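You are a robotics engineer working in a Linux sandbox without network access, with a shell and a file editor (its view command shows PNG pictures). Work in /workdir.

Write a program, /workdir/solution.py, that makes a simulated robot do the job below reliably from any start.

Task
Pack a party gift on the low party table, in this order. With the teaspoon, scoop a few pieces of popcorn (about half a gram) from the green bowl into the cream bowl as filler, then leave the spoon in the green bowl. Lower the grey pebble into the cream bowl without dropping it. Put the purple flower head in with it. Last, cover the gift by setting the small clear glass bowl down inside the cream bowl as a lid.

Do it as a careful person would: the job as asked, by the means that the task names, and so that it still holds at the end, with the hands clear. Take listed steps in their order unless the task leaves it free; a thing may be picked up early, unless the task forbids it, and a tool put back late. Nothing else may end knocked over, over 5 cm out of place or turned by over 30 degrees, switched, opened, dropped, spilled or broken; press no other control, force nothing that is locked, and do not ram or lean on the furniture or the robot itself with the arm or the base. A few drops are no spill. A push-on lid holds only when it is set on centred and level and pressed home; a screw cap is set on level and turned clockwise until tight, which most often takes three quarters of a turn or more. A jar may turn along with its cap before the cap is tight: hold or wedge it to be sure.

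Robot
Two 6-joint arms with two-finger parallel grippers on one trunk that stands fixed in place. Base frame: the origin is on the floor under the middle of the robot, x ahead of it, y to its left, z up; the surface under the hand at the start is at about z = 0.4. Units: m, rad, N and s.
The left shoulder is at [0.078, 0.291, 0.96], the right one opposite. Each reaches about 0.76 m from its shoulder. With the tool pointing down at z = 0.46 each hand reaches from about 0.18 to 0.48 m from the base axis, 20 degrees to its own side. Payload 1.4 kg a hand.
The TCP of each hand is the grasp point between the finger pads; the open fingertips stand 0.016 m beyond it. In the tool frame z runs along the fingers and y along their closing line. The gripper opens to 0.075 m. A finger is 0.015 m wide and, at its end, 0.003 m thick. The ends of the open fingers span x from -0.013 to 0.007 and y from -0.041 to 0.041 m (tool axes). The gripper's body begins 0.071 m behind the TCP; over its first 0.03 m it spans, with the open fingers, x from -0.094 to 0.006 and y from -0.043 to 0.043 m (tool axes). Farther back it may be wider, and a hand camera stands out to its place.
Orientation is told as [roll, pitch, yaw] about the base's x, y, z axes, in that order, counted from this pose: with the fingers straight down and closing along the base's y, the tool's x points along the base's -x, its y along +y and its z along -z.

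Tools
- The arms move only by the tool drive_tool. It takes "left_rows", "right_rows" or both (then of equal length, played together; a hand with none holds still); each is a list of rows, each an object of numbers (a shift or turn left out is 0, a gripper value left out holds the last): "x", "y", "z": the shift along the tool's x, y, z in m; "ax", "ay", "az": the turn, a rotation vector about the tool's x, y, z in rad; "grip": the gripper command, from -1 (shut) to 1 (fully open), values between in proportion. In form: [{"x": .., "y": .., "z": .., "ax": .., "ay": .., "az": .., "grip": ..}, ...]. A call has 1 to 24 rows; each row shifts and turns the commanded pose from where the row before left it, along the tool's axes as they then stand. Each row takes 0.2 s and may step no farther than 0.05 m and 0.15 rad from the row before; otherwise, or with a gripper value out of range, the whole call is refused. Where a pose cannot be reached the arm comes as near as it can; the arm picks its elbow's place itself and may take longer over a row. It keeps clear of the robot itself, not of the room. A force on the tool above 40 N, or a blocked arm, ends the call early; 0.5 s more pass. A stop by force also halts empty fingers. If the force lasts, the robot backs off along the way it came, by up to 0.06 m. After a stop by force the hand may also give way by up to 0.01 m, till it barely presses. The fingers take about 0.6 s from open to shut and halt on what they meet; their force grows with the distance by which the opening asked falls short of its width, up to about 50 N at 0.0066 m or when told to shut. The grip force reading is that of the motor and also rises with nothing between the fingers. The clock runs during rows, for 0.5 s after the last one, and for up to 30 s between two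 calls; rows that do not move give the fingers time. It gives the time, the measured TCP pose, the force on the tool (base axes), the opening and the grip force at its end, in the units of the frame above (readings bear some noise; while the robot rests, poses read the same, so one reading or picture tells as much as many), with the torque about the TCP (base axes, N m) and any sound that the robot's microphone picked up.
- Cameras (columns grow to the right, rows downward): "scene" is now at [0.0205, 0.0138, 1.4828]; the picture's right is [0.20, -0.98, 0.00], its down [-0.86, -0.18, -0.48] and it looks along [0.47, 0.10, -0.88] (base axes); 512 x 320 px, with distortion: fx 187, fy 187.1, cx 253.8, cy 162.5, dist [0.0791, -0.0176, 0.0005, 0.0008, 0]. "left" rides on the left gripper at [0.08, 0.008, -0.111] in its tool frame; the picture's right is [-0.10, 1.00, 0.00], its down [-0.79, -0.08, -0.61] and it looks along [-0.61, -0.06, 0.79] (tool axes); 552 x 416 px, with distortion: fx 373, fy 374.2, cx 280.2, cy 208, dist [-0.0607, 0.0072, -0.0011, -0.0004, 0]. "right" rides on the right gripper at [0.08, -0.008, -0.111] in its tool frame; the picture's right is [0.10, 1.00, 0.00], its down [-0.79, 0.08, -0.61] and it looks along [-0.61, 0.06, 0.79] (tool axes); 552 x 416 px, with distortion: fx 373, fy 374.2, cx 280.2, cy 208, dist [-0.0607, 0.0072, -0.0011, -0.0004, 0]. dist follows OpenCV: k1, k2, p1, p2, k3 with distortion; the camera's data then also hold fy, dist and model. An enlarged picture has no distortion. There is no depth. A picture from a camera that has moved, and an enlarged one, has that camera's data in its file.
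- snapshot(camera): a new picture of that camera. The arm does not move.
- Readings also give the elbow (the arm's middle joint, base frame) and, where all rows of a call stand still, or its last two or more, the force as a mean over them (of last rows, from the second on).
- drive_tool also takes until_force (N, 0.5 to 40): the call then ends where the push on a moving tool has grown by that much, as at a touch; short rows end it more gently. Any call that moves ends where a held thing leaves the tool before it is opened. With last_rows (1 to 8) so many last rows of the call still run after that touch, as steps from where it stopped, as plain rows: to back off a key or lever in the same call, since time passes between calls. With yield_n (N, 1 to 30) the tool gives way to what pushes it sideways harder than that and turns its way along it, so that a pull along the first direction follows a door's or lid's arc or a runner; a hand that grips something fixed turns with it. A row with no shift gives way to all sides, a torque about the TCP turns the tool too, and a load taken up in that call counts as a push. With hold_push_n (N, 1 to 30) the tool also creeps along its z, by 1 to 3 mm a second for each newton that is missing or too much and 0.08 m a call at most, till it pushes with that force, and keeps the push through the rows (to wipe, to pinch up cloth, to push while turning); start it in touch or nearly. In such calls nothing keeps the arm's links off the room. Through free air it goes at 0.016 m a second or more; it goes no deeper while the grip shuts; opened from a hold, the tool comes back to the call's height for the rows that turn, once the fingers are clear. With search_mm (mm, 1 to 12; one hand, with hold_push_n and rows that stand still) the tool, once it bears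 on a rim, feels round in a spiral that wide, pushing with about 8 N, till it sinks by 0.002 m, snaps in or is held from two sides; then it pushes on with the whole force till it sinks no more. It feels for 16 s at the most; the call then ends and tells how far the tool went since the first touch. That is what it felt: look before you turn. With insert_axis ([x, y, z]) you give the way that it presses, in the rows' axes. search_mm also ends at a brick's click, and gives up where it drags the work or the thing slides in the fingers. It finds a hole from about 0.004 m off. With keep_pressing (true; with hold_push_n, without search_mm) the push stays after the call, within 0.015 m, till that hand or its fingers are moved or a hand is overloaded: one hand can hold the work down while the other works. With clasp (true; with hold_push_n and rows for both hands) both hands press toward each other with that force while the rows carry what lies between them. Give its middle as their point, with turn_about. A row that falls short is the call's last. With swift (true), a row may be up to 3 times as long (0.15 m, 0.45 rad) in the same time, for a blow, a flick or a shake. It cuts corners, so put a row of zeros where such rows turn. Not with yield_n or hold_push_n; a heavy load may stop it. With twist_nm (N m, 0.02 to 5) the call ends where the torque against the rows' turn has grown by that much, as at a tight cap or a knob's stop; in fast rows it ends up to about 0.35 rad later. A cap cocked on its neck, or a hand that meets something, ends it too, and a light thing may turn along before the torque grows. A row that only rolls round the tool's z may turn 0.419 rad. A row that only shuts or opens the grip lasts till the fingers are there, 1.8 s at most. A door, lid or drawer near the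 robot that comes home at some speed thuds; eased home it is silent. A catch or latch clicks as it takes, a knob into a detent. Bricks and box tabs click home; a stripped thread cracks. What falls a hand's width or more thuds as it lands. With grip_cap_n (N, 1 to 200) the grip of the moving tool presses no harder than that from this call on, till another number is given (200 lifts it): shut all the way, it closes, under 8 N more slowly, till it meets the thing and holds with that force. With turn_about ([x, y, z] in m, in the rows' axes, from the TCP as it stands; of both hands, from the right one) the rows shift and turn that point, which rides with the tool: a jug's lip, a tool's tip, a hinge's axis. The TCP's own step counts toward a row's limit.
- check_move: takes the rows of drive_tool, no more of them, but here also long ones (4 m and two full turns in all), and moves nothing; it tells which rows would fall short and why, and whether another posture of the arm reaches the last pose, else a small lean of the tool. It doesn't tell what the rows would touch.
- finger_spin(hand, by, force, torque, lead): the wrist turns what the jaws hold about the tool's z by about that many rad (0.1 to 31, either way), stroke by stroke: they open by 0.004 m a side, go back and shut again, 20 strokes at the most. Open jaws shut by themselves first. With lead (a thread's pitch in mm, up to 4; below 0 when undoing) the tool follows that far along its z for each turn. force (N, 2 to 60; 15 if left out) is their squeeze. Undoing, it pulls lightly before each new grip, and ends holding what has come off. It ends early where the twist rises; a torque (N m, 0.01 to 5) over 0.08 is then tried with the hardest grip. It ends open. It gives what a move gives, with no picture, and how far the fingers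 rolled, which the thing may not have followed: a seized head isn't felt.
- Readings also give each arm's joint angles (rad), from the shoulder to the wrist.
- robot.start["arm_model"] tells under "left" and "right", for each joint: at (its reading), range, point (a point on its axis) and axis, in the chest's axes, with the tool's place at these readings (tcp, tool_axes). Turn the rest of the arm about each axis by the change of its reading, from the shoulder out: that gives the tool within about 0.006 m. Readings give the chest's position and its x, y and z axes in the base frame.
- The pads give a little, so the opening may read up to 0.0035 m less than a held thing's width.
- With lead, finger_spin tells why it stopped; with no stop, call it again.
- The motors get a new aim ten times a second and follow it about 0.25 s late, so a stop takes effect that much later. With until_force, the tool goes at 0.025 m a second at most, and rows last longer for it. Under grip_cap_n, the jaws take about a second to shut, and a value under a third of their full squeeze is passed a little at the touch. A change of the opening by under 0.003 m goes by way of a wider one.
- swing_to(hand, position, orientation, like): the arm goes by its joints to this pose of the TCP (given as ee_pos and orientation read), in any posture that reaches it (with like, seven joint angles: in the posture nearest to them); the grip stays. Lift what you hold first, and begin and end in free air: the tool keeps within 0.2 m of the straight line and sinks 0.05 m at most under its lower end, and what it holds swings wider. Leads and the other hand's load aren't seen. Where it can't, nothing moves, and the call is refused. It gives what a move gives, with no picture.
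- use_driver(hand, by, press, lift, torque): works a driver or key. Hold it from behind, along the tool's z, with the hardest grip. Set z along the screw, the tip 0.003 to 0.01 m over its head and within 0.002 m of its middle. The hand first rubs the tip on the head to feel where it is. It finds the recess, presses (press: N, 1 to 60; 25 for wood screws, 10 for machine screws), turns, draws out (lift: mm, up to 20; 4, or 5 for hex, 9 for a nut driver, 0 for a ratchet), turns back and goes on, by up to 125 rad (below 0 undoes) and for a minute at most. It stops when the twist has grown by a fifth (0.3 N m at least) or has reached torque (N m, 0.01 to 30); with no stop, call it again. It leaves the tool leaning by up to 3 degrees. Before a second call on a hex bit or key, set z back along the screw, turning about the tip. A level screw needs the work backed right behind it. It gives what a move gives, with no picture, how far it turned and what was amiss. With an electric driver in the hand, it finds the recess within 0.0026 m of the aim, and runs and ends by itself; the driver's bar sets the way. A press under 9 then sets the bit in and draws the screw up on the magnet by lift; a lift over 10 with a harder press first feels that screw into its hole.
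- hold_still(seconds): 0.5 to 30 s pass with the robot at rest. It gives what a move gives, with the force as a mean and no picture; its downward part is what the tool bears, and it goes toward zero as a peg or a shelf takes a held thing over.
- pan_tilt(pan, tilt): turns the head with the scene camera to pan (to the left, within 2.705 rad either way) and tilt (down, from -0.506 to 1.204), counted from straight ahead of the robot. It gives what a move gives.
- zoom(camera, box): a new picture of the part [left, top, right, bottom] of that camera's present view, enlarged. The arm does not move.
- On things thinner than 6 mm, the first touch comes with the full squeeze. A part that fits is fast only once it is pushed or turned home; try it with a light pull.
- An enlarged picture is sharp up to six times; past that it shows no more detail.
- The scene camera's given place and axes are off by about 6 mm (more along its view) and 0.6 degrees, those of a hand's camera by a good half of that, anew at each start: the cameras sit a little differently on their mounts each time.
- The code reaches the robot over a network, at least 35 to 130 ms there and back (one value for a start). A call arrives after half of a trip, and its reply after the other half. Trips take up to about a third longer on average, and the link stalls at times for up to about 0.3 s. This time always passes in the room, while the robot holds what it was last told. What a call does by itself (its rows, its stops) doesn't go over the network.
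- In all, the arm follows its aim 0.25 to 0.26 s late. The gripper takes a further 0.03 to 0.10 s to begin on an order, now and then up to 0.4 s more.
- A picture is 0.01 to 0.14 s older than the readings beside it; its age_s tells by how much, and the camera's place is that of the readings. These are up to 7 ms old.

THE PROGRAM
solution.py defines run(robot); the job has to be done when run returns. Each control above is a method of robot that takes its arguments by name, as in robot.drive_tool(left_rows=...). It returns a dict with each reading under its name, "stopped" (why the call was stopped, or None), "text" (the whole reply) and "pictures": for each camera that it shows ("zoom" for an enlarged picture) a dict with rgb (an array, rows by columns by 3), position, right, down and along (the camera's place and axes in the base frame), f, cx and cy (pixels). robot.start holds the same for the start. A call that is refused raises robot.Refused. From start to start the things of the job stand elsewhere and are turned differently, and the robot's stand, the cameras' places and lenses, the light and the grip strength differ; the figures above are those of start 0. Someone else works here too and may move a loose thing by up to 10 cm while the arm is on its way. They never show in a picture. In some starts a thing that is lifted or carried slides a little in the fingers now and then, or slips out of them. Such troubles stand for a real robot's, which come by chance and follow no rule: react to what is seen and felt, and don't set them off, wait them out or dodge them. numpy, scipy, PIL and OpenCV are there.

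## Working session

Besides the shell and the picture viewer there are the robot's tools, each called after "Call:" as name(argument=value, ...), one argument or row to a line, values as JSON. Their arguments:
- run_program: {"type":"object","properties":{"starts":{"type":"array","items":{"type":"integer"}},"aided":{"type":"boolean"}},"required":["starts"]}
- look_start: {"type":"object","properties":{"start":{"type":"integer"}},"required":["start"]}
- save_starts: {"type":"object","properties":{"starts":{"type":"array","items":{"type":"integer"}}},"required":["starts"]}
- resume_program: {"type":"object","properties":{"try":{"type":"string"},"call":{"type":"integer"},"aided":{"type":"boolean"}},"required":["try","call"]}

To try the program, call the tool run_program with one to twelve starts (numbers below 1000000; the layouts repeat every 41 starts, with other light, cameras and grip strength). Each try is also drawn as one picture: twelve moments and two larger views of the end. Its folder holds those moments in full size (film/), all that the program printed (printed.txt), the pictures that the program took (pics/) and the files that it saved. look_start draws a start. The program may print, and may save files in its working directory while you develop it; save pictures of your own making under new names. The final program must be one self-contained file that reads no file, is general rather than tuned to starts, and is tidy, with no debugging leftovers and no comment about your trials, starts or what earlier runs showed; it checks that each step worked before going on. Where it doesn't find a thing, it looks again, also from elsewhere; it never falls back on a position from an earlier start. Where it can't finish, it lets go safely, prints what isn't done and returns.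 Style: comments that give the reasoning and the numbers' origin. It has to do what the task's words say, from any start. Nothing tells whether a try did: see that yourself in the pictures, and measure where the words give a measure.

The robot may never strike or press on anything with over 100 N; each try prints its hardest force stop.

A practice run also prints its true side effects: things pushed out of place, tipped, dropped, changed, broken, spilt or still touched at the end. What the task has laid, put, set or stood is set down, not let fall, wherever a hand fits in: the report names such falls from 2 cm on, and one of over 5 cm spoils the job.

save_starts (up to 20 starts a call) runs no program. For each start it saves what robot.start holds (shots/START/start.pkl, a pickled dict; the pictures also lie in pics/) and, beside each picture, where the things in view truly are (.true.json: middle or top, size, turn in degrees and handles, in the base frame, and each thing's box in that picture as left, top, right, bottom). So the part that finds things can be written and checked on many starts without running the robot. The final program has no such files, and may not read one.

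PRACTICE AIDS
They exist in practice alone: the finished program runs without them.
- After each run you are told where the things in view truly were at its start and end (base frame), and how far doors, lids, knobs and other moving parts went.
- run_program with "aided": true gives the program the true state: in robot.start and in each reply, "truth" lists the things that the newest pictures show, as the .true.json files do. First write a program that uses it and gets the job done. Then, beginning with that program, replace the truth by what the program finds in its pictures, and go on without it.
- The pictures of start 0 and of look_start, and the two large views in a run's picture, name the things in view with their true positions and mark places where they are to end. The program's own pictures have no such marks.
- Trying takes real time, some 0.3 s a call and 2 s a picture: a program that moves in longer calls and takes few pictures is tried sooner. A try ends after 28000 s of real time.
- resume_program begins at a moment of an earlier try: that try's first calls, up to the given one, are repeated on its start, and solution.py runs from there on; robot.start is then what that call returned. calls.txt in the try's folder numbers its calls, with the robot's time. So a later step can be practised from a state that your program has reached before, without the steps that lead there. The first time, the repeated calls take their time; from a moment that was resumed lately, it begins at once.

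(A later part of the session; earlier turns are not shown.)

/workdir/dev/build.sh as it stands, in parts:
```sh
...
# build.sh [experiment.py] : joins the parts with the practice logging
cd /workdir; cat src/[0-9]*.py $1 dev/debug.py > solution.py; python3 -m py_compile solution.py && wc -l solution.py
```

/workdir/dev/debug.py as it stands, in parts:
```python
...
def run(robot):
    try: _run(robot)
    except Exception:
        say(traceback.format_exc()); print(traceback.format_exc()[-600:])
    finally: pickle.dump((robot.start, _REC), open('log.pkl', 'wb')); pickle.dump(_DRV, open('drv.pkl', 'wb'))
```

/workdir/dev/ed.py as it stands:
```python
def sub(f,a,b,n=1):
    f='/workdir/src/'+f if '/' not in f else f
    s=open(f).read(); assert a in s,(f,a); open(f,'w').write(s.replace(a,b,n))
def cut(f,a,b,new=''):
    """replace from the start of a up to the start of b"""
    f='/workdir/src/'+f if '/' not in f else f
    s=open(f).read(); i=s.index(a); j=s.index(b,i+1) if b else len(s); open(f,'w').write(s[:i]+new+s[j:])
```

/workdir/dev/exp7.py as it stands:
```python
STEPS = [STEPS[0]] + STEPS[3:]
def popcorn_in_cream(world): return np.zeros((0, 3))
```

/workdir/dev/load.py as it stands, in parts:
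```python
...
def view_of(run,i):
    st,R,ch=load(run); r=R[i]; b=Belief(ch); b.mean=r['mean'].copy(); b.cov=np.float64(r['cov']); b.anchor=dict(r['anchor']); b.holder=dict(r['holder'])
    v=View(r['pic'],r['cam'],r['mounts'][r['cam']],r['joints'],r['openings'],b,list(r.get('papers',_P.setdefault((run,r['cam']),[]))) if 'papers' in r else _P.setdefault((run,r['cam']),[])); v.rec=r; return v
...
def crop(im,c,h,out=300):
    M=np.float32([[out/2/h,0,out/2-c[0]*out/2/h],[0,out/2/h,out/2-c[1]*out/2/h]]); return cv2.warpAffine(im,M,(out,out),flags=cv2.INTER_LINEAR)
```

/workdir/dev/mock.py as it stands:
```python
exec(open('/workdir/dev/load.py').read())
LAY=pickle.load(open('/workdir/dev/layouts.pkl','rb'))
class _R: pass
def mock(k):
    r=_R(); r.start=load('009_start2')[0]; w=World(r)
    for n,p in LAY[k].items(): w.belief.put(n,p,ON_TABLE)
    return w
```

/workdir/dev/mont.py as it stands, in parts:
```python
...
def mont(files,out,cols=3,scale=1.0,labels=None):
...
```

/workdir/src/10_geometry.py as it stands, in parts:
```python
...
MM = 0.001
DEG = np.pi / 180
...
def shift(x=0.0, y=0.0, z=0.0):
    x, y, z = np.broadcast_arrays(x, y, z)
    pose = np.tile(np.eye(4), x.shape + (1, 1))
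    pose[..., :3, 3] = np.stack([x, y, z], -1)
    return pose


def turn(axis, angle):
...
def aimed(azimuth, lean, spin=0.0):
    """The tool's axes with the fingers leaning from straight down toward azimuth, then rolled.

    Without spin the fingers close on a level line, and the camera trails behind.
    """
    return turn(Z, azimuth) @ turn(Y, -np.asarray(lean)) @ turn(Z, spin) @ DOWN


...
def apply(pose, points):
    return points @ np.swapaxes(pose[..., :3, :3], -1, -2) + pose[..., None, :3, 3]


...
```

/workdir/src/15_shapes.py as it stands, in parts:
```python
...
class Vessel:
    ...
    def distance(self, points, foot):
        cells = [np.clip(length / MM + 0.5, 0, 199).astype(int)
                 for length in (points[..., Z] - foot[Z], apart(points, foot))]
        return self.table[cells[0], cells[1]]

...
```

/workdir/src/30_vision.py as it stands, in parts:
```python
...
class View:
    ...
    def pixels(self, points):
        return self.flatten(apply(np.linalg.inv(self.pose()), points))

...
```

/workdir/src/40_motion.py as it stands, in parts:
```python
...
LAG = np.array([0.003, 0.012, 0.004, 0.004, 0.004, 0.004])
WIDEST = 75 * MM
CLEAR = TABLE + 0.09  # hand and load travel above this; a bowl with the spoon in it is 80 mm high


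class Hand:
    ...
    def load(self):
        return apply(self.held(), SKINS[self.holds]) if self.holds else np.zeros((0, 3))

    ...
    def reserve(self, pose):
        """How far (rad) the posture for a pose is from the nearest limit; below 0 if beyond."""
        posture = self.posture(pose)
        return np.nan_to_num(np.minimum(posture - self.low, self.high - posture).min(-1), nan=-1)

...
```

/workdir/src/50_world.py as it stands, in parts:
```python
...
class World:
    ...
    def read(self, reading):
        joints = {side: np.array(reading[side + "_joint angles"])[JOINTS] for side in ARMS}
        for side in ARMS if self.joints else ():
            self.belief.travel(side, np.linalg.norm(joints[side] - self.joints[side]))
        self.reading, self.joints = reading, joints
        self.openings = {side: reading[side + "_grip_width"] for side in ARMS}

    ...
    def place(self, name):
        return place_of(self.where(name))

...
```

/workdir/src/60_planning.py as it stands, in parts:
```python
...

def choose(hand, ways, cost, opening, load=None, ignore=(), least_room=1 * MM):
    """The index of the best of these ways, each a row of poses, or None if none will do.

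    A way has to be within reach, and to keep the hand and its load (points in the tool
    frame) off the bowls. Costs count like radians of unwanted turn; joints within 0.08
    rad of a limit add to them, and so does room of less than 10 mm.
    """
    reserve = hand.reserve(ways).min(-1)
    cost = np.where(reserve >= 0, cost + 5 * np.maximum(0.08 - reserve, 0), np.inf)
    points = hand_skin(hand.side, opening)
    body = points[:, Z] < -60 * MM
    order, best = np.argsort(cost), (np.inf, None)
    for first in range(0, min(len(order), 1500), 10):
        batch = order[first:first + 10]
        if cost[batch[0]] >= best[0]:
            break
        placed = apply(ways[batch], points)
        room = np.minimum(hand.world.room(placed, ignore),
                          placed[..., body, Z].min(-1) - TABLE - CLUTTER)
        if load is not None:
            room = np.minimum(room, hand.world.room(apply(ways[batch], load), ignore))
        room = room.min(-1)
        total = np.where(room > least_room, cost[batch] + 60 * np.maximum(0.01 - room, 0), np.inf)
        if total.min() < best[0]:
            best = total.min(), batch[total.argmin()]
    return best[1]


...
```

Call:
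run_program(
  starts=[4,9,3],
  aided=true,
)

```text
start 4: the program ran to its end; ended at 12 s after 11 calls; force stops 0; side effects: none; picture: runs/012_start4/film.png
truly, at the start (base frame, m): teaspoon middle [0.412, -0.345, 0.407], turned -133.0 degrees; snack bowl middle [0.441, -0.153, 0.431], turned -123.0 degrees; snack bowl middle [0.45, 0.03, 0.431], turned -180.0 degrees; painted pebble middle [0.491, 0.19, 0.416], turned 180.0 degrees; fresh flower head middle [0.602, 0.159, 0.406], turned 65.0 degrees; glass rinse bowl middle [0.49, 0.19, 0.42], turned 180.0 degrees; fine paint brush middle [0.363, 0.22, 0.403], turned -1.0 degrees; fine paint brush middle [0.371, 0.222, 0.403], turned -1.0 degrees; fine paint brush middle [0.378, 0.224, 0.403], turned 0.0 degrees; fine paint brush middle [0.349, 0.226, 0.403], turned -1.0 degrees; fine paint brush middle [0.356, 0.228, 0.403], turned -1.0 degrees; fine paint brush middle [0.385, 0.226, 0.403], turned 0.0 degrees; fine paint brush middle [0.392, 0.228, 0.403], turned 0.0 degrees; flameless candle middle [0.723, -0.116, 0.473], turned -30.0 degrees; glass goblet middle [0.688, 0.049, 0.49], turned 100.0 degrees; flip lid middle [0.81, -0.158, 0.548], turned to -0.0 degrees (shut 0.0, open 150.0)
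truly, at the end (base frame, m): teaspoon middle [0.412, -0.345, 0.407], turned -133.0 degrees; snack bowl middle [0.441, -0.153, 0.431], turned -123.0 degrees; snack bowl middle [0.45, 0.03, 0.431], turned -180.0 degrees; painted pebble middle [0.491, 0.19, 0.416], turned 180.0 degrees; fresh flower head middle [0.602, 0.159, 0.406], turned 65.0 degrees; glass rinse bowl middle [0.49, 0.19, 0.42], turned 180.0 degrees; fine paint brush middle [0.356, 0.228, 0.403], turned -1.0 degrees; fine paint brush middle [0.349, 0.226, 0.403], turned -1.0 degrees; fine paint brush middle [0.392, 0.228, 0.403], turned 0.0 degrees; fine paint brush middle [0.385, 0.226, 0.403], turned 0.0 degrees; fine paint brush middle [0.378, 0.224, 0.403], turned 0.0 degrees; fine paint brush middle [0.371, 0.222, 0.403], turned -1.0 degrees; fine paint brush middle [0.363, 0.22, 0.403], turned -1.0 degrees
truly, parts that move: flip lid turns from 0 (shut) to 150 (open) degrees: -0 at the start, -0 to -0 on the way, -0 at the end; flip lid turns from 0 (shut) to 150 (open) degrees: -0 at the start, -0 to -0 on the way, -0 at the end; flip lid turns from 0 (shut) to 150 (open) degrees: -0 at the start, -0 to -0 on the way, -0 at the end
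ys[batch], load), ignore))
                            ~~~~~~~~~~~~~~~^^^^^^^^^^^^^^^^^^^^^^^^^^^^^^^^^^
  File "solution.py", line 1166, in room
    room = np.minimum(room, vessel.distance(points, self.place(name)).min(-1))
                            ~~~~~~~~~~~~~~~~~~~~~~~~~~~~~~~~~~~~~~~~~~~~~^^^^
    return umr_minimum(a, axis, None, out, keepdims, initial, where)
ValueError: zero-size array to reduction operation minimum which has no identity

start 9: the program ran to its end; ended at 11 s after 11 calls; force stops 0; side effects: none; picture: runs/012_start9/film.png
truly, at the start (base frame, m): teaspoon middle [0.566, -0.37, 0.407], turned -105.0 degrees; snack bowl middle [0.404, -0.179, 0.431], turned 177.0 degrees; snack bowl middle [0.45, -0.02, 0.431], turned 180.0 degrees; painted pebble middle [0.491, 0.139, 0.416], turned 180.0 degrees; fresh flower head middle [0.606, 0.189, 0.406], turned 110.0 degrees; glass rinse bowl middle [0.49, 0.14, 0.42], turned 180.0 degrees; fine paint brush middle [0.363, 0.169, 0.403], turned -1.0 degrees; fine paint brush middle [0.371, 0.171, 0.403], turned -1.0 degrees; fine paint brush middle [0.378, 0.173, 0.403], turned 0.0 degrees; fine paint brush middle [0.385, 0.175, 0.403], turned 0.0 degrees; fine paint brush middle [0.392, 0.177, 0.403], turned 0.0 degrees; fine paint brush middle [0.356, 0.177, 0.403], turned -1.0 degrees; fine paint brush middle [0.349, 0.175, 0.403], turned -1.0 degrees; flameless candle middle [0.723, -0.166, 0.473], turned -30.0 degrees; glass goblet middle [0.688, -0.001, 0.49], turned 100.0 degrees; candle switch middle [0.709, -0.192, 0.424], slid to 0.009 (shut 0.0, open 0.009)
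truly, at the end (base frame, m): teaspoon middle [0.566, -0.37, 0.407], turned -105.0 degrees; snack bowl middle [0.404, -0.179, 0.431], turned 177.0 degrees; snack bowl middle [0.45, -0.02, 0.431], turned 180.0 degrees; painted pebble middle [0.491, 0.139, 0.416], turned 180.0 degrees; fresh flower head middle [0.606, 0.189, 0.406], turned 110.0 degrees; glass rinse bowl middle [0.49, 0.14, 0.42], turned 180.0 degrees; fine paint brush middle [0.356, 0.177, 0.403], turned -1.0 degrees; fine paint brush middle [0.349, 0.175, 0.403], turned -1.0 degrees; fine paint brush middle [0.392, 0.177, 0.403], turned 0.0 degrees; fine paint brush middle [0.385, 0.175, 0.403], turned 0.0 degrees; fine paint brush middle [0.378, 0.173, 0.403], turned 0.0 degrees; fine paint brush middle [0.371, 0.171, 0.403], turned -1.0 degrees; fine paint brush middle [0.363, 0.169, 0.403], turned -1.0 degrees
truly, parts that move: candle switch slides from 0 (shut) to 9 (open) mm: 9 at the start, 9 to 9 on the way, 9 at the end; flip lid turns from 0 (shut) to 150 (open) degrees: -0 at the start, -0 to -0 on the way, -0 at the end
ys[batch], load), ignore))
                            ~~~~~~~~~~~~~~~^^^^^^^^^^^^^^^^^^^^^^^^^^^^^^^^^^
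  File "solution.py", line 1166, in room
    room = np.minimum(room, vessel.distance(points, self.place(name)).min(-1))
                            ~~~~~~~~~~~~~~~~~~~~~~~~~~~~~~~~~~~~~~~~~~~~~^^^^
    return umr_minimum(a, axis, None, out, keepdims, initial, where)
ValueError: zero-size array to reduction operation minimum which has no identity

start 3: the program ran to its end; ended at 11 s after 11 calls; force stops 0; side effects: none; picture: runs/012_start3/film.png
truly, at the start (base frame, m): teaspoon middle [0.52, -0.312, 0.407], turned 179.0 degrees; snack bowl middle [0.415, -0.146, 0.431], turned -5.0 degrees; snack bowl middle [0.45, 0.03, 0.431], turned -180.0 degrees; painted pebble middle [0.491, 0.19, 0.416], turned 180.0 degrees; fresh flower head middle [0.556, 0.299, 0.406], turned 169.0 degrees; glass rinse bowl middle [0.49, 0.19, 0.42], turned 180.0 degrees; fine paint brush middle [0.363, 0.22, 0.403], turned -1.0 degrees; fine paint brush middle [0.371, 0.222, 0.403], turned -1.0 degrees; fine paint brush middle [0.378, 0.224, 0.403], turned 0.0 degrees; fine paint brush middle [0.385, 0.226, 0.403], turned 0.0 degrees; fine paint brush middle [0.349, 0.226, 0.403], turned -1.0 degrees; fine paint brush middle [0.356, 0.228, 0.403], turned -1.0 degrees; fine paint brush middle [0.392, 0.228, 0.403], turned 0.0 degrees; flameless candle middle [0.723, -0.116, 0.473], turned -30.0 degrees; glass goblet middle [0.688, 0.049, 0.49], turned 100.0 degrees; candle switch middle [0.709, -0.141, 0.424], slid to 0.009 (shut 0.0, open 0.009)
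truly, at the end (base frame, m): teaspoon middle [0.52, -0.312, 0.407], turned 179.0 degrees; snack bowl middle [0.415, -0.146, 0.431], turned -5.0 degrees; snack bowl middle [0.45, 0.03, 0.431], turned -180.0 degrees; painted pebble middle [0.491, 0.19, 0.416], turned 180.0 degrees; fresh flower head middle [0.556, 0.299, 0.406], turned 169.0 degrees; glass rinse bowl middle [0.49, 0.19, 0.42], turned 180.0 degrees; fine paint brush middle [0.356, 0.228, 0.403], turned -1.0 degrees; fine paint brush middle [0.349, 0.226, 0.403], turned -1.0 degrees; fine paint brush middle [0.392, 0.228, 0.403], turned 0.0 degrees; fine paint brush middle [0.385, 0.226, 0.403], turned 0.0 degrees; fine paint brush middle [0.378, 0.224, 0.403], turned 0.0 degrees; fine paint brush middle [0.371, 0.222, 0.403], turned -1.0 degrees; fine paint brush middle [0.363, 0.22, 0.403], turned -1.0 degrees
truly, parts that move: candle switch slides from 0 (shut) to 9 (open) mm: 9 at the start, 9 to 9 on the way, 9 at the end
ys[batch], load), ignore))
                            ~~~~~~~~~~~~~~~^^^^^^^^^^^^^^^^^^^^^^^^^^^^^^^^^^
  File "solution.py", line 1166, in room
    room = np.minimum(room, vessel.distance(points, self.place(name)).min(-1))
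                            ~~~~~~~~~~~~~~~~~~~~~~~~~~~~~~~~~~~~~~~~~~~~~^^^^
    return umr_minimum(a, axis, None, out, keepdims, initial, where)
ValueError: zero-size array to reduction operation minimum which has no identity
```

```bash
cd /workdir && python3 - <<'E'
exec(open('/workdir/dev/ed.py').read())
sub('50_world.py','''                room = np.minimum(room, vessel.distance(points, self.place(name)).min(-1))''','''                room = np.minimum(room, vessel.distance(points, self.place(name)).min(-1, initial=1))''')
sub('60_planning.py','cost, opening, load=None, ignore','cost, opening, load=NOTHING, ignore')
sub('60_planning.py','''        if load is not None:
            room = np.minimum(room, hand.world.room(apply(ways[batch], load), ignore))
        room = room.min(-1)
''','''        room = np.minimum(room, hand.world.room(apply(ways[batch], load), ignore)).min(-1)
''')
sub('40_motion.py','if self.holds else np.zeros((0, 3))','if self.holds else NOTHING')
sub('40_motion.py','WIDEST = 75 * MM\n','WIDEST = 75 * MM\nNOTHING = np.zeros((0, 3))  # the points of an empty hand\'s load\n')
sub('dev/debug.py','print(traceback.format_exc()[-600:])','print("CRASH", traceback.format_exc()[-120:])')
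E
dev/build.sh dev/exp7.py
```

```text
2015 solution.py
```

Call:
run_program(
  starts=[4],
  aided=true,
)

```text
start 4: the program ran to its end; ended at 796 s after 582 calls; force stops 0; side effects: none; picture: runs/013_start4/film.png
truly, at the start (base frame, m): teaspoon middle [0.412, -0.345, 0.407], turned -133.0 degrees; snack bowl middle [0.441, -0.153, 0.431], turned -123.0 degrees; snack bowl middle [0.45, 0.03, 0.431], turned -180.0 degrees; painted pebble middle [0.491, 0.19, 0.416], turned 180.0 degrees; fresh flower head middle [0.602, 0.159, 0.406], turned 65.0 degrees; glass rinse bowl middle [0.49, 0.19, 0.42], turned 180.0 degrees; fine paint brush middle [0.363, 0.22, 0.403], turned -1.0 degrees; fine paint brush middle [0.371, 0.222, 0.403], turned -1.0 degrees; fine paint brush middle [0.378, 0.224, 0.403], turned 0.0 degrees; fine paint brush middle [0.349, 0.226, 0.403], turned -1.0 degrees; fine paint brush middle [0.356, 0.228, 0.403], turned -1.0 degrees; fine paint brush middle [0.385, 0.226, 0.403], turned 0.0 degrees; fine paint brush middle [0.392, 0.228, 0.403], turned 0.0 degrees; flameless candle middle [0.723, -0.116, 0.473], turned -30.0 degrees; glass goblet middle [0.688, 0.049, 0.49], turned 100.0 degrees; flip lid middle [0.81, -0.158, 0.548], turned to -0.0 degrees (shut 0.0, open 150.0)
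truly, at the end (base frame, m): teaspoon middle [0.412, -0.345, 0.407], turned -133.0 degrees; snack bowl middle [0.441, -0.153, 0.431], turned -123.0 degrees; snack bowl middle [0.45, 0.03, 0.431], turned -180.0 degrees; painted pebble middle [0.454, 0.019, 0.415], turned -180.0 degrees; fresh flower head middle [0.602, 0.159, 0.406], turned 65.0 degrees; glass rinse bowl middle [0.55, 0.298, 0.42], turned -163.0 degrees; glass goblet middle [0.688, 0.049, 0.49], turned 100.0 degrees; fine paint brush middle [0.392, 0.228, 0.403], turned 0.0 degrees; fine paint brush middle [0.385, 0.226, 0.403], turned 0.0 degrees; large clay pot middle [0.767, 0.193, 0.476], turned 33.0 degrees; fine paint brush middle [0.378, 0.224, 0.403], turned 0.0 degrees; fine paint brush middle [0.371, 0.222, 0.403], turned -1.0 degrees; fine paint brush middle [0.363, 0.22, 0.403], turned -1.0 degrees; fine paint brush middle [0.356, 0.228, 0.403], turned -1.0 degrees; fine paint brush middle [0.349, 0.226, 0.403], turned -1.0 degrees; large clay saucer middle [0.767, 0.193, 0.411], turned -67.0 degrees
truly, parts that move: flip lid turns from 0 (shut) to 150 (open) degrees: -0 at the start, -0 to -0 on the way, -0 at the end; flip lid turns from 0 (shut) to 150 (open) degrees: -0 at the start, -0 to -0 on the way, -0 at the end; flip lid turns from 0 (shut) to 150 (open) degrees: -0 at the start, -0 to -0 on the way, -0 at the end; candle switch slides from 0 (shut) to 9 (open) mm: 9 at the start, 9 to 9 on the way, 9 at the end
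put_flower: the flower is out of reach
put_flower: the flower is out of reach
put_flower: the flower is out of reach
put_flower: the left arm fell short
put_flower: the left arm fell short
put_flower: the left arm fell short
Not done: put the flower in with it; cover the gift with the glass bowl
```

```bash
cd /workdir && grep -v -e PIC -e learn runs/013_start4/log.txt | cut -c1-170 | sed -n '1,135p'
```

```text
   0.0 >> find_things
   2.6 l   n10 at [332.2 463.2 703.6] err [2.2 3.2 3.6] dq [ -3 -10  -4   4   2  -4] F [1.5 0.  0.3] w 75.0
   4.9 r   n9 at [ 329.1 -460.2  699.1] err [-0.9 -0.2 -0.9] dq [ 0  0  6 -8  3  1] F [ 3.9 -2.2 -3. ] w 75.0
   6.4 >> search green bowl cream bowl glass bowl pebble flower spoon
   7.3 l   n1 at [328.7 457.4 697. ] err [-1.3 -2.6 -3. ] dq [ 2  7  6 -8 -7  0] F [-0.3  0.7  1.9] w 75.0
   8.0 r   n1 at [ 330.7 -458.9  701.9] err [0.7 1.1 1.9] dq [ 0 -3 -4 11 -9  1] F [-0.6  0.7 -3.2] w 75.0
   8.0 >> calibrate cream bowl
  10.9 l grip 75 cap 200 -> 75.0 0.1
  14.1 l   n13 at [411.2  57.8 654.8] err [ 0.8 -3.6 -0. ] dq [  3  15 -33  23  -5   9] F [-5.7  4.8  3.5] w 75.0
  16.1 l   n4 at [441.4  57.6 607. ] err [-2.7  1.7 -0.2] dq [  0 -13  31 -16  -2  -1] F [-9.   8.   6.1] w 75.0
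  18.7 l   n9 at [386.5  50.3 555.9] err [ 0.9  0.8 -2.4] dq [-2  9 -5 -7  0 -6] F [ 2.6 -4.1 -6.3] w 75.0
  22.5 l   n14 at [333.4 459.  702.1] err [ 2.6 -0.8  1.6] dq [ 4 -1 -8  9 -3  7] F [-0.8 -0.9  0. ] w 75.0
  22.5 >> calibrate green bowl
  23.2 r grip 75 cap 200 -> 75.0 0.1
  25.6 r   n9 at [ 400.  -180.7  650.1] err [-0.5 -1.3 -4. ] dq [-2 11 -1 -9  3  4] F [-4.5 -1.8  2.9] w 75.0
  27.6 r   n3 at [ 423.  -185.2  608.6] err [-0.3 -0.8  2.1] dq [-1 -7  4  5 -1 -9] F [-4.  -2.3  3.3] w 75.0
  30.2 r   n9 at [ 364.5 -166.1  554.5] err [-4.  -0.1 -3.7] dq [ 7 12 -4  5  4  3] F [ 0.5 -0.7 -0.7] w 75.0
  30.2 >> lower_pebble
  33.0 r   n10 at [ 333.2 -457.6  701.2] err [2.3 1.9 0.9] dq [  3  -7   7 -10  -8   8] F [ 3.4 -1.3 -3.1] w 75.0
  33.8 l   n1 at [329.7 459.2 700. ] err [-0.3 -0.8  0. ] dq [ 3 -1  1  1  2 -2] F [-3.9 -2.3  3.5] w 75.0
  33.8 >> popcorn_in_cream
  33.8 COUNT popcorn_in_cream 0
  33.8 >> take_pebble
  33.8 >> inspect pebble
  36.7 l   n11 at [475.1 189.3 537. ] err [-2.9  2.4  1.1] dq [ -5 -25  52 -30  -3  -3] F [ 0.9  0.  -1.1] w 75.0
  38.0 l grip 58 cap 200 -> 58.1 0.1
  40.6 l   n10 at [483.1 184.2 475.5] err [-0.1  0.3  0.3] dq [ 2 -1  0  2  7  5] F [-3.1  1.7  6.3] w 58.1
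  40.6 >> has_stayed pebble
  42.1 l   n4 at [474.2 183.2 441.3] err [ 1.5  0.  -0.4] dq [ -2   3 -17  21  -3  -6] F [-3.9  1.6  7.3] w 58.1
  43.7 l   n5 at [483.4 182.2 422. ] err [ 0.4 -0.8 -2.6] dq [  1  12 -12  -6  -2   4] F [-4.3  0.4  7.9] w 58.1
  45.7 l grip 0 cap 20 -> 39.4 16.3
  47.1 l   n3 at [478.3 186.1 427.9] err [-5.2  3.2 -4. ] dq [-5  9  4 -3 -4 -1] F [ 0.7 -2.  -1.5] w 39.4
  48.8 l   n5 at [478.4 186.3 479.9] err [0.4 0.2 2.1] dq [ 0 -8  4  7  2  1] F [ 2.7 -1.1 -7.1] w 39.4
  48.8 >> over_cream
  52.4 l   n12 at [443.6  13.7 510.4] err [ 1.9  0.6 -1. ] dq [ -1   7 -13   4   4 -12] F [-2.1  2.7  3.2] w 39.4
  52.4 >> has_stayed cream bowl
  52.4 HELD pebble true-believed [1.5 3.1 2.8] yaw -179.0 -0 tilt 2 1 w 39.4
  56.1 l   n8 at [442.2  10.  448.8] err [-0.1 -1.7  1.5] dq [ 1 -6  7 -3 -3  7] F [ 1.8 -2.  -3.8] w 39.4
  57.3 l   n2 at [443.3  12.6 447.2] err [ 1.   0.3 -0.1] dq [ 1  3 -6  1  8 -3] F [ 0.4 -0.2  2.1] w 39.4
  58.8 l   n4 at [441.6  12.8 431.7] err [-0.7  0.6 -0.5] dq [-1  3 -7 12 -1  4] F [-6.4  5.2  8. ] w 39.4
  60.0 l T n1 at [442.8   9.8 429.9] err [ 1.2 -3.   0.1] dq [  2   5 -13   0  -3   2] F [-0.8 -0.5  1.1] w 39.4
  60.8 l T n1 at [441.1  12.  427.6] err [-0.5 -0.8 -0.1] dq [ 0 -1  2 -3 -5  2] F [-5.5  4.2  6.8] w 39.4
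  61.8 l T n1 at [440.9  12.2 424.6] err [-0.8 -0.6 -1.1] dq [ 0  4 -4  0 -5  2] F [-6.8  5.2  7.9] w 39.4
  62.5 l T n1 at [442.3  11.  425.1] err [ 0.6 -1.8  1.3] dq [ 0 -5  4 -3 -5  2] F [ 0.  -0.8 -0.6] w 39.4
  63.7 l T n1 at [442.8  10.5 423.1] err [ 1.2 -2.3  1.4] dq [  0  -5   7 -11  -5   2] F [ 4.4 -4.8 -4.5] w 39.4
  64.5 l T n1 at [443.8  10.1 422.8] err [ 2.2 -2.7  3.1] dq [  0 -10  10  -9  -3   0] F [-6.6  3.8  8.3] w 39.4
  64.5 TOUCH True tip 5.8 load 1.1
  64.5 >> let_go
  65.4 l grip 49 cap 200 -> 49.3 0.0
  68.0 l   n10 at [431.9   9.  468.9] err [ 0.5 -0.7 -0.5] dq [ 1  3 -2 -5  0 -4] F [ 3.1 -2.5 -4.6] w 49.3
  68.0 >> check_in_cream pebble
  68.0 >> inspect pebble
  70.4 l   n9 at [434.2  23.9 535.7] err [0.8 0.8 1.5] dq [ -3 -25  49 -36  -3  -2] F [ 4.3 -3.1 -2.5] w 49.3
  70.4 >> put_flower
  74.4 l   n16 at [331.9 457.8 702. ] err [ 1.8 -2.2  1.9] dq [13 -8  4 -1 11 12] F [ 4.4  2.2 -3.4] w 49.3
  74.4 >> popcorn_in_cream
  74.4 COUNT popcorn_in_cream 0
  74.4 >> take_flower
  74.4 >> inspect flower
  77.6 l   n13 at [541.2 164.2 540.7] err [ 0.9 -4.4  2.8] dq [  3  -5  -2   4 -13   6] F [-11.3   3.5   7.4] w 49.3
  77.6 >> clear_lane
  81.0 l   n13 at [324.3 462.4 699.7] err [-4.2  2.1 -0.8] dq [ -7  -7  20 -19  10  -6] F [ 4.   2.3 -3.5] w 49.3
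  81.0 >> take_glass
  81.0 >> inspect glass bowl
  83.9 l   n11 at [477.4 181.6 554.5] err [ 0.8 -4.6  4.7] dq [  7 -14   8   2  -6   7] F [-5.8  2.3  4.2] w 49.3
  85.3 l grip 28 cap 200 -> 28.4 0.1
  88.8 l   n15 at [425.9 204.3 487.4] err [ 0.4  4.  -1. ] dq [-10   4  -1   1  -1 -14] F [-0.8  1.1  4.6] w 28.4
  88.8 >> has_stayed glass bowl
  90.4 l   n4 at [411.7 204.2 457.2] err [-0.3  0.6  0.3] dq [-1 -1  3 -1  0 -1] F [ 0.1 -0.4  3.7] w 28.4
  92.2 l   n6 at [423.1 200.9 438.7] err [ 2.  -0.5 -0.4] dq [-1  4 -8 -3 -1  1] F [-0.1 -0.5  3.7] w 28.4
  93.1 l grip 0 cap 200 -> 2.9 54.3
  94.3 l   n3 at [411.2 203.5 440.9] err [-9.4  2.8 -6.2] dq [ -1  10   1  20 -10   0] F [-0.6 -1.1 -7.3] w 2.9
  97.2 l   n11 at [473.4 291.2 450.5] err [-2.8 -0.5  1. ] dq [ 1 -8 14  3 -3  4] F [-2.5 -0.2 -4.8] w 2.9
  98.0 l T n1 at [478.  289.3 450.5] err [ 4.5 -1.9  2. ] dq [ 4 -3 -9  4  3  3] F [-1.4  0.4  1.3] w 2.9
  98.7 l T n1 at [476.2 291.9 447.4] err [2.8 0.7 0.9] dq [-2 -1 -7  4  2  3] F [-1.2 -1.4 -1.7] w 2.9
  99.5 l T n1 at [475.7 290.3 444.5] err [ 2.2 -0.9  0. ] dq [ 2  2 -9  2  2  3] F [-3.2  0.6  5. ] w 2.9
 100.2 l T n1 at [474.8 292.1 442.1] err [ 1.3  1.  -0.4] dq [-2  3 -7  1  2  3] F [-2.6 -0.7  4.8] w 2.9
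 101.0 l T n1 at [476.3 291.  441.3] err [ 2.9 -0.1  0.8] dq [ 0  1 -7 -1  2  3] F [-1.4  0.5  2.5] w 2.9
 101.8 l T n1 at [476.  291.1 439.4] err [ 2.6 -0.1  0.9] dq [ 0  0 -6  1  2  3] F [-2.1 -0.5  1.9] w 2.9
 102.5 l T n1 at [476.5 291.  437.6] err [ 3.  -0.1  1.1] dq [ 0  0 -6 -1  2  3] F [-1.8  0.3  1.5] w 2.9
 103.3 l T n1 at [478.2 290.8 436.6] err [ 4.7 -0.4  2.2] dq [ 0 -2 -7 -2  2  3] F [-2.6  0.7  3.2] w 2.9
 104.1 l T n1 at [480.8 289.7 436.8] err [ 7.3 -1.5  4.3] dq [ 2 -7 -6 -4  3  3] F [-3.1 -0.1  6.2] w 2.9
 104.1 TOUCH True tip 20.6 load -2.1
 104.1 >> let_go
 105.0 l grip 19 cap 200 -> 18.7 0.0
 107.6 l   n10 at [482.1 287.9 490.5] err [ 9.9 -2.   5.7] dq [  4  -5  -7 -24   7   4] F [ 1.3  0.8 -3.7] w 18.7
 107.6 >> inspect flower
 111.2 l   n15 at [535.6 169.7 539.6] err [-2.3  0.4  1.2] dq [  0 -11  21  -6  -1  -1] F [-10.5   3.3   7.2] w 18.7
 111.2 >> clear_lane
 111.2 >> draw_in flower
 112.6 l grip 75 cap 200 -> 75.0 0.0
 115.0 l   n9 at [612.3 172.9 495.3] err [ 1.7  1.4 -2. ] dq [ -3  14 -23   7   2   0] F [-5.5  3.   5.7] w 75.0
 115.0 >> has_stayed flower
 116.6 l   n4 at [597.8 175.7 470.1] err [1.9 0.1 3.1] dq [ -1 -11   3  13  -1  -1] F [0.  0.3 1. ] w 75.0
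 117.8 l   n3 at [596.6 173.8 468. ] err [ 0.7 -1.6  0.9] dq [  1   0   3 -12  -4   1] F [-3.8  1.   6.6] w 75.0
 118.8 l   n2 at [595.1 176.3 466. ] err [-0.8  1.  -1.1] dq [-1  3  1 -5  1  1] F [-3.5 -0.1  3.9] w 75.0
 120.5 l   n6 at [609.8 170.4 454.3] err [-0.3 -1.9  0.9] dq [  4  -5  12 -12   2   1] F [-8.6  3.6 10. ] w 75.0
 121.3 l T n1 at [610.3 171.5 454.4] err [1.9 0.7 2.1] dq [-2 -5  0  4  0  0] F [-4.2  1.9  5.8] w 75.0
 122.0 l T n1 at [607.8 172.3 451.8] err [1.8 0.9 1.5] dq [-3 -2 -4  5  0  0] F [ 3.4 -1.7 -2.5] w 75.0
 122.8 l T n1 at [605.3 174.2 449.6] err [1.8 2.2 1.3] dq [-5 -3 -4  9 -1 -1] F [ 6.1 -1.6 -4.9] w 75.0
 123.6 l T n1 at [604.4 170.4 449.3] err [ 3.8 -2.2  3.1] dq [  2   0 -24  27  -1  -1] F [-4.5  2.5  4.1] w 75.0
 123.6 TOUCH True tip 14.3 
 127.2 l T n15 at [541.3 189.8 443.6] err [-1.5  0.2 -2.7] dq [ 1  5 -9 14  2  5] F [ 1.9 -0.1 -4.9] w 75.0
 128.5 l   n4 at [541.4 189.7 490.5] err [ 0.1 -0.3 -3.1] dq [  0  10 -16  12  -2  -2] F [ 2.5  0.5 -5.6] w 75.0
 128.5 >> inspect flower
 131.3 l   n11 at [535.  170.1 541.7] err [-0.  -0.1  3.3] dq [ 0 -9  5  8 -2 -1] F [-10.    1.9   6.9] w 75.0
 131.3 >> clear_lane
 131.3 >> draw_in flower
 132.4 l grip 75 cap 200 -> 75.0 0.0
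 135.0 l   n9 at [610.3 172.1 499.2] err [ 1.  -0.5  1.3] dq [ 3 -1 -2 -1 10  4] F [-8.3  2.8  8.2] w 75.0
 135.0 >> has_stayed flower
 136.6 l   n4 at [592.7 176.9 464.5] err [-1.9  1.1 -2.8] dq [-2  7 -1 -6 -3 -4] F [-8.2  1.   9.8] w 75.0
 137.8 l   n3 at [594.4 176.1 465.8] err [-0.1  0.6 -1.5] dq [ -2   5 -10   8  -3   3] F [ 0.   0.5 -0.5] w 75.0
 139.4 l   n5 at [612.  171.4 458.7] err [ 3.2 -0.6  5. ] dq [ -1 -16  18 -11  -1  -1] F [-7.7  2.4  9.8] w 75.0
 140.2 l T n1 at [611.3 171.7 455.7] err [-0.7  0.3 -1.1] dq [ 0  3 -2  0  0 -2] F [-8.   2.4 10.7] w 75.0
 141.0 l T n1 at [611.4 172.3 454.7] err [-0.6  0.9 -0.1] dq [-1 -4 11 -9  0 -2] F [-2.  -0.3  1.4] w 75.0
 141.7 l T n1 at [608.1 171.5 452.1] err [-1.4 -0.5 -0.7] dq [ 2 -2  8 -4  0 -2] F [ 5.9 -1.4 -5. ] w 75.0
 142.5 l T n1 at [603.4 174.1 448.1] err [-3.7  1.5 -2.7] dq [ -1  -3  19 -10   0  -2] F [1.1 0.4 0. ] w 75.0
 143.3 l T n1 at [604.5 173.2 449. ] err [ 0.3 -0.1  0.2] dq [ 1  0 -3  3  2 -3] F [-4.   1.2  3.6] w 75.0
 144.3 l T n1 at [600.1 173.6 446.2] err [-1.7 -0.2 -0.5] dq [ 2 -3 12 -9  4 -1] F [ 2.1  0.1 -2.5] w 75.0
 145.1 l T n1 at [595.6 174.4 443.1] err [-3.2 -0.1 -1.7] dq [  3  -2  16 -10   4   0] F [ 4.6 -0.8 -5.4] w 75.0
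 145.1 TOUCH False tip 8.0 
 148.7 l T n15 at [537.9 192.2 441.4] err [-3.2  0.5 -3.2] dq [ 1  7 -2  3  0  4] F [ 2.9 -1.  -6.1] w 75.0
 150.0 l   n4 at [535.5 192.6 488.1] err [-2.4  0.3 -3.3] dq [ 0  9 -3  0 -3 -2] F [ 2.5 -1.3 -4.4] w 75.0
 150.0 >> inspect flower
 152.8 l   n11 at [533.3 170.8 539.4] err [-0.3  0.6  0.7] dq [-2  0 -4  8 -2  2] F [-9.6  3.3  6.8] w 75.0
 152.8 >> clear_lane
 152.8 >> draw_in flower
 153.9 l grip 75 cap 200 -> 75.0 0.1
 156.4 l   n9 at [609.8 173.7 500.4] err [1.4 1.1 2.2] dq [-1 -5  5 -6  6 -4] F [-8.   2.6  9.8] w 75.0
 156.4 >> has_stayed flower
 158.1 l   n4 at [596.9 174.8 467.9] err [ 3.2 -1.2  0.6] dq [ -1   7 -22  10  -5   2] F [ 2.7 -1.1 -3.1] w 75.0
 159.3 l   n3 at [589.8 175.5 464.9] err [-3.9 -0.3 -2.5] dq [ 3  0  9 -1  3 -1] F [ 4.6 -0.6 -5.3] w 75.0
 160.6 l   n4 at [591.6 176.6 465.8] err [-2.   1.  -1.7] dq [-2  0  6 -2 -4 -3] F [-2.  -0.4 -1.1] w 75.0
 161.6 l   n2 at [596.6 173.3 470.2] err [ 2.9 -2.2  2.8] dq [ 3 -2 -5 -4  3  4] F [ 4.3 -0.3 -6.5] w 75.0
```

View /workdir/runs/013_start4/film.png

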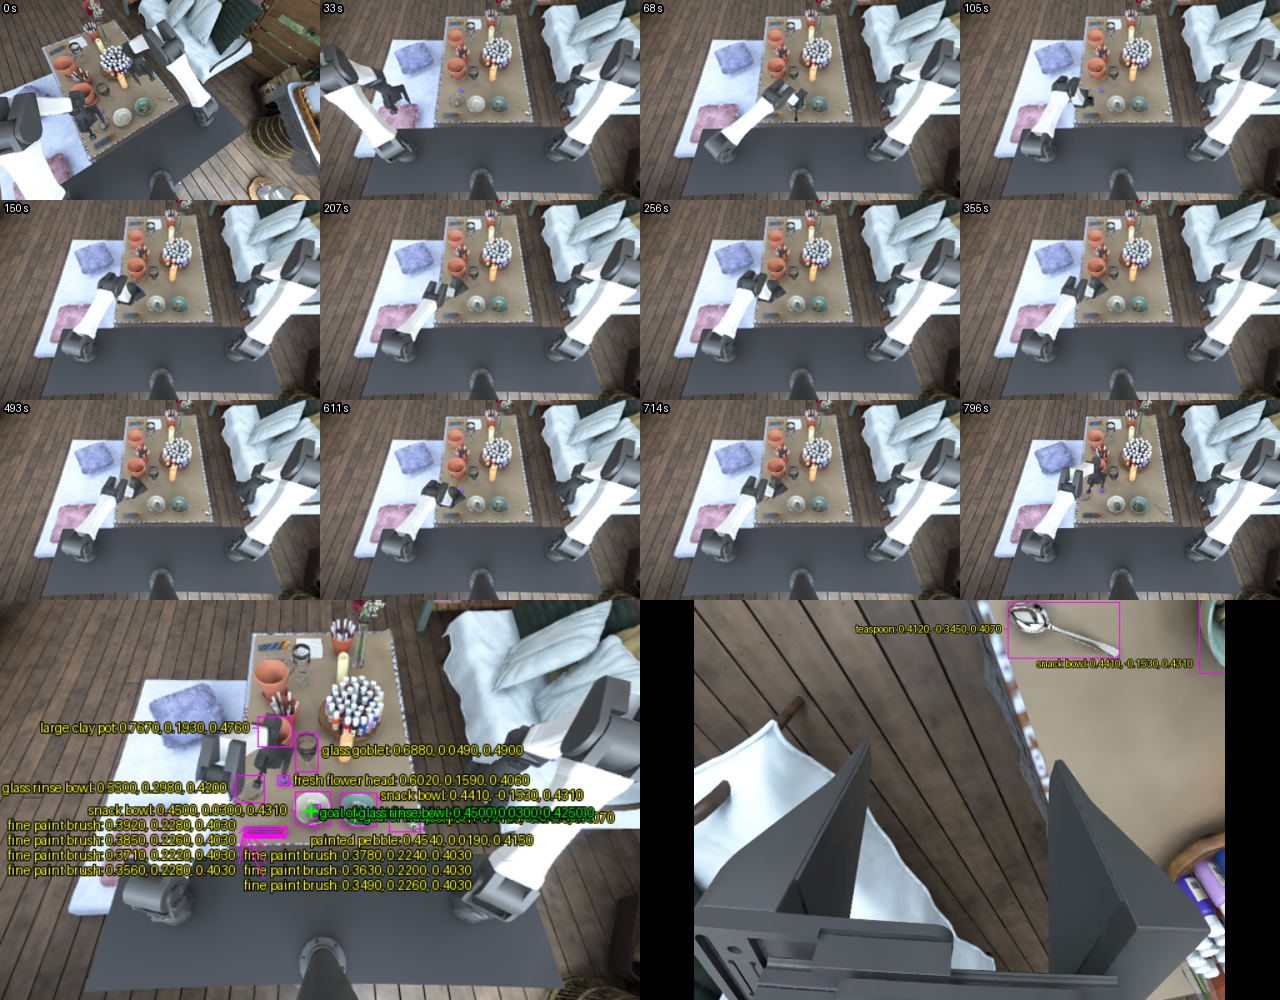

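```bash
cd /workdir && cat > /tmp/a.py <<'E'
exec(open('/workdir/dev/mock.py').read())
w=mock(4); h=w.hands['left']
for spin in (-90,90):
  g=shift(-54 * MM, 0, 25 * MM) @ aimed(0.0, 28 * DEG, spin*DEG) @ shift(z=-16 * MM)
  for pitch in (-10,0,5,10,15,20,25,30):
    r=np.arange(.45,.7,.001); best=0
    for aside in range(-40,41,5):
        G=shift(.06+r,.3,.404)@turn(Z,aside*DEG)@turn(Y,pitch*DEG)@shift(-.028)
        ok=h.reserve(G@g)>0
        if ok.any() and r[ok][-1]>best: best=r[ok][-1]; ba=aside
    print(spin,pitch,'far edge r %.3f'%best,ba)
st,R,ch=load('013_start4'); ims=[]
for i,r in enumerate(R):
    if r['tag'] in('draw_in/has_stayed','take_flower/inspect') and r['cam']=='left' and len(ims)<4:
        v=view_of('013_start4',i); c=v.pixels(np.array([[.602,.159,.406]]))[0]; ims.append(crop(v.rgb[...,::-1].copy(),c,75))
mont(ims,'/tmp/m.png',4,1.0,['']*4)
E
python3 /tmp/a.py; grep -n -e TROUBLE -e ODD runs/013_start4/log.txt | head; grep -B6 -m1 'fell short' runs/013_start4/log.txt | cut -c1-160
```

```text
-90 -10 far edge r 0.621 -15
-90 0 far edge r 0.634 -15
-90 5 far edge r 0.628 -15
-90 10 far edge r 0.617 -15
-90 15 far edge r 0.600 -20
-90 20 far edge r 0.581 -25
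-90 25 far edge r 0.561 -25
-90 30 far edge r 0.539 -25
90 -10 far edge r 0.621 15
90 0 far edge r 0.635 15
90 5 far edge r 0.629 15
90 10 far edge r 0.617 15
90 15 far edge r 0.600 15
90 20 far edge r 0.582 25
90 25 far edge r 0.561 25
90 30 far edge r 0.539 25
303: 254.3 TROUBLE take_flower the flower is out of reach
304: 254.3 TROUBLE put_flower the flower is out of reach
498: 435.1 TROUBLE take_flower the flower is out of reach
499: 435.1 TROUBLE put_flower the flower is out of reach
691: 612.3 TROUBLE take_flower the flower is out of reach
692: 612.3 TROUBLE put_flower the flower is out of reach
866: 776.3 TROUBLE inspect the left arm fell short
867: 776.3 TROUBLE take_flower the left arm fell short
868: 776.3 TROUBLE put_flower the left arm fell short
877: 784.7 TROUBLE inspect the left arm fell short
 767.8 l T n1 at [590.6 175.4 440.6] err [-0.5 -0.2  0.1] dq [  0  -2  10 -13  -4  -2] F [ 2.  -0.8 -0.9] w 75.0
 767.8 TOUCH False tip 5.6 
 771.4 l T n15 at [532.6 192.1 437.8] err [-1.1  0.2 -2.9] dq [  0   9 -12   9  -1  -1] F [ 2.1 -0.5 -4.8] w 75.0
 772.7 l   n4 at [530.3 194.1 486.3] err [-2.3  1.9 -1.6] dq [ -3   5   8 -14  -2  -2] F [ 4.  -0.8 -7.7] w 75.0
 772.7 >> inspect flower
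 776.3 l   n15 at [543.6 164.5 545.2] err [ 1.7 -2.4  1.5] dq [   2   66 -146   87   -5   -1] F [-1.9  1.   2.3] w 75.0
 776.3 TROUBLE inspect the left arm fell short
```

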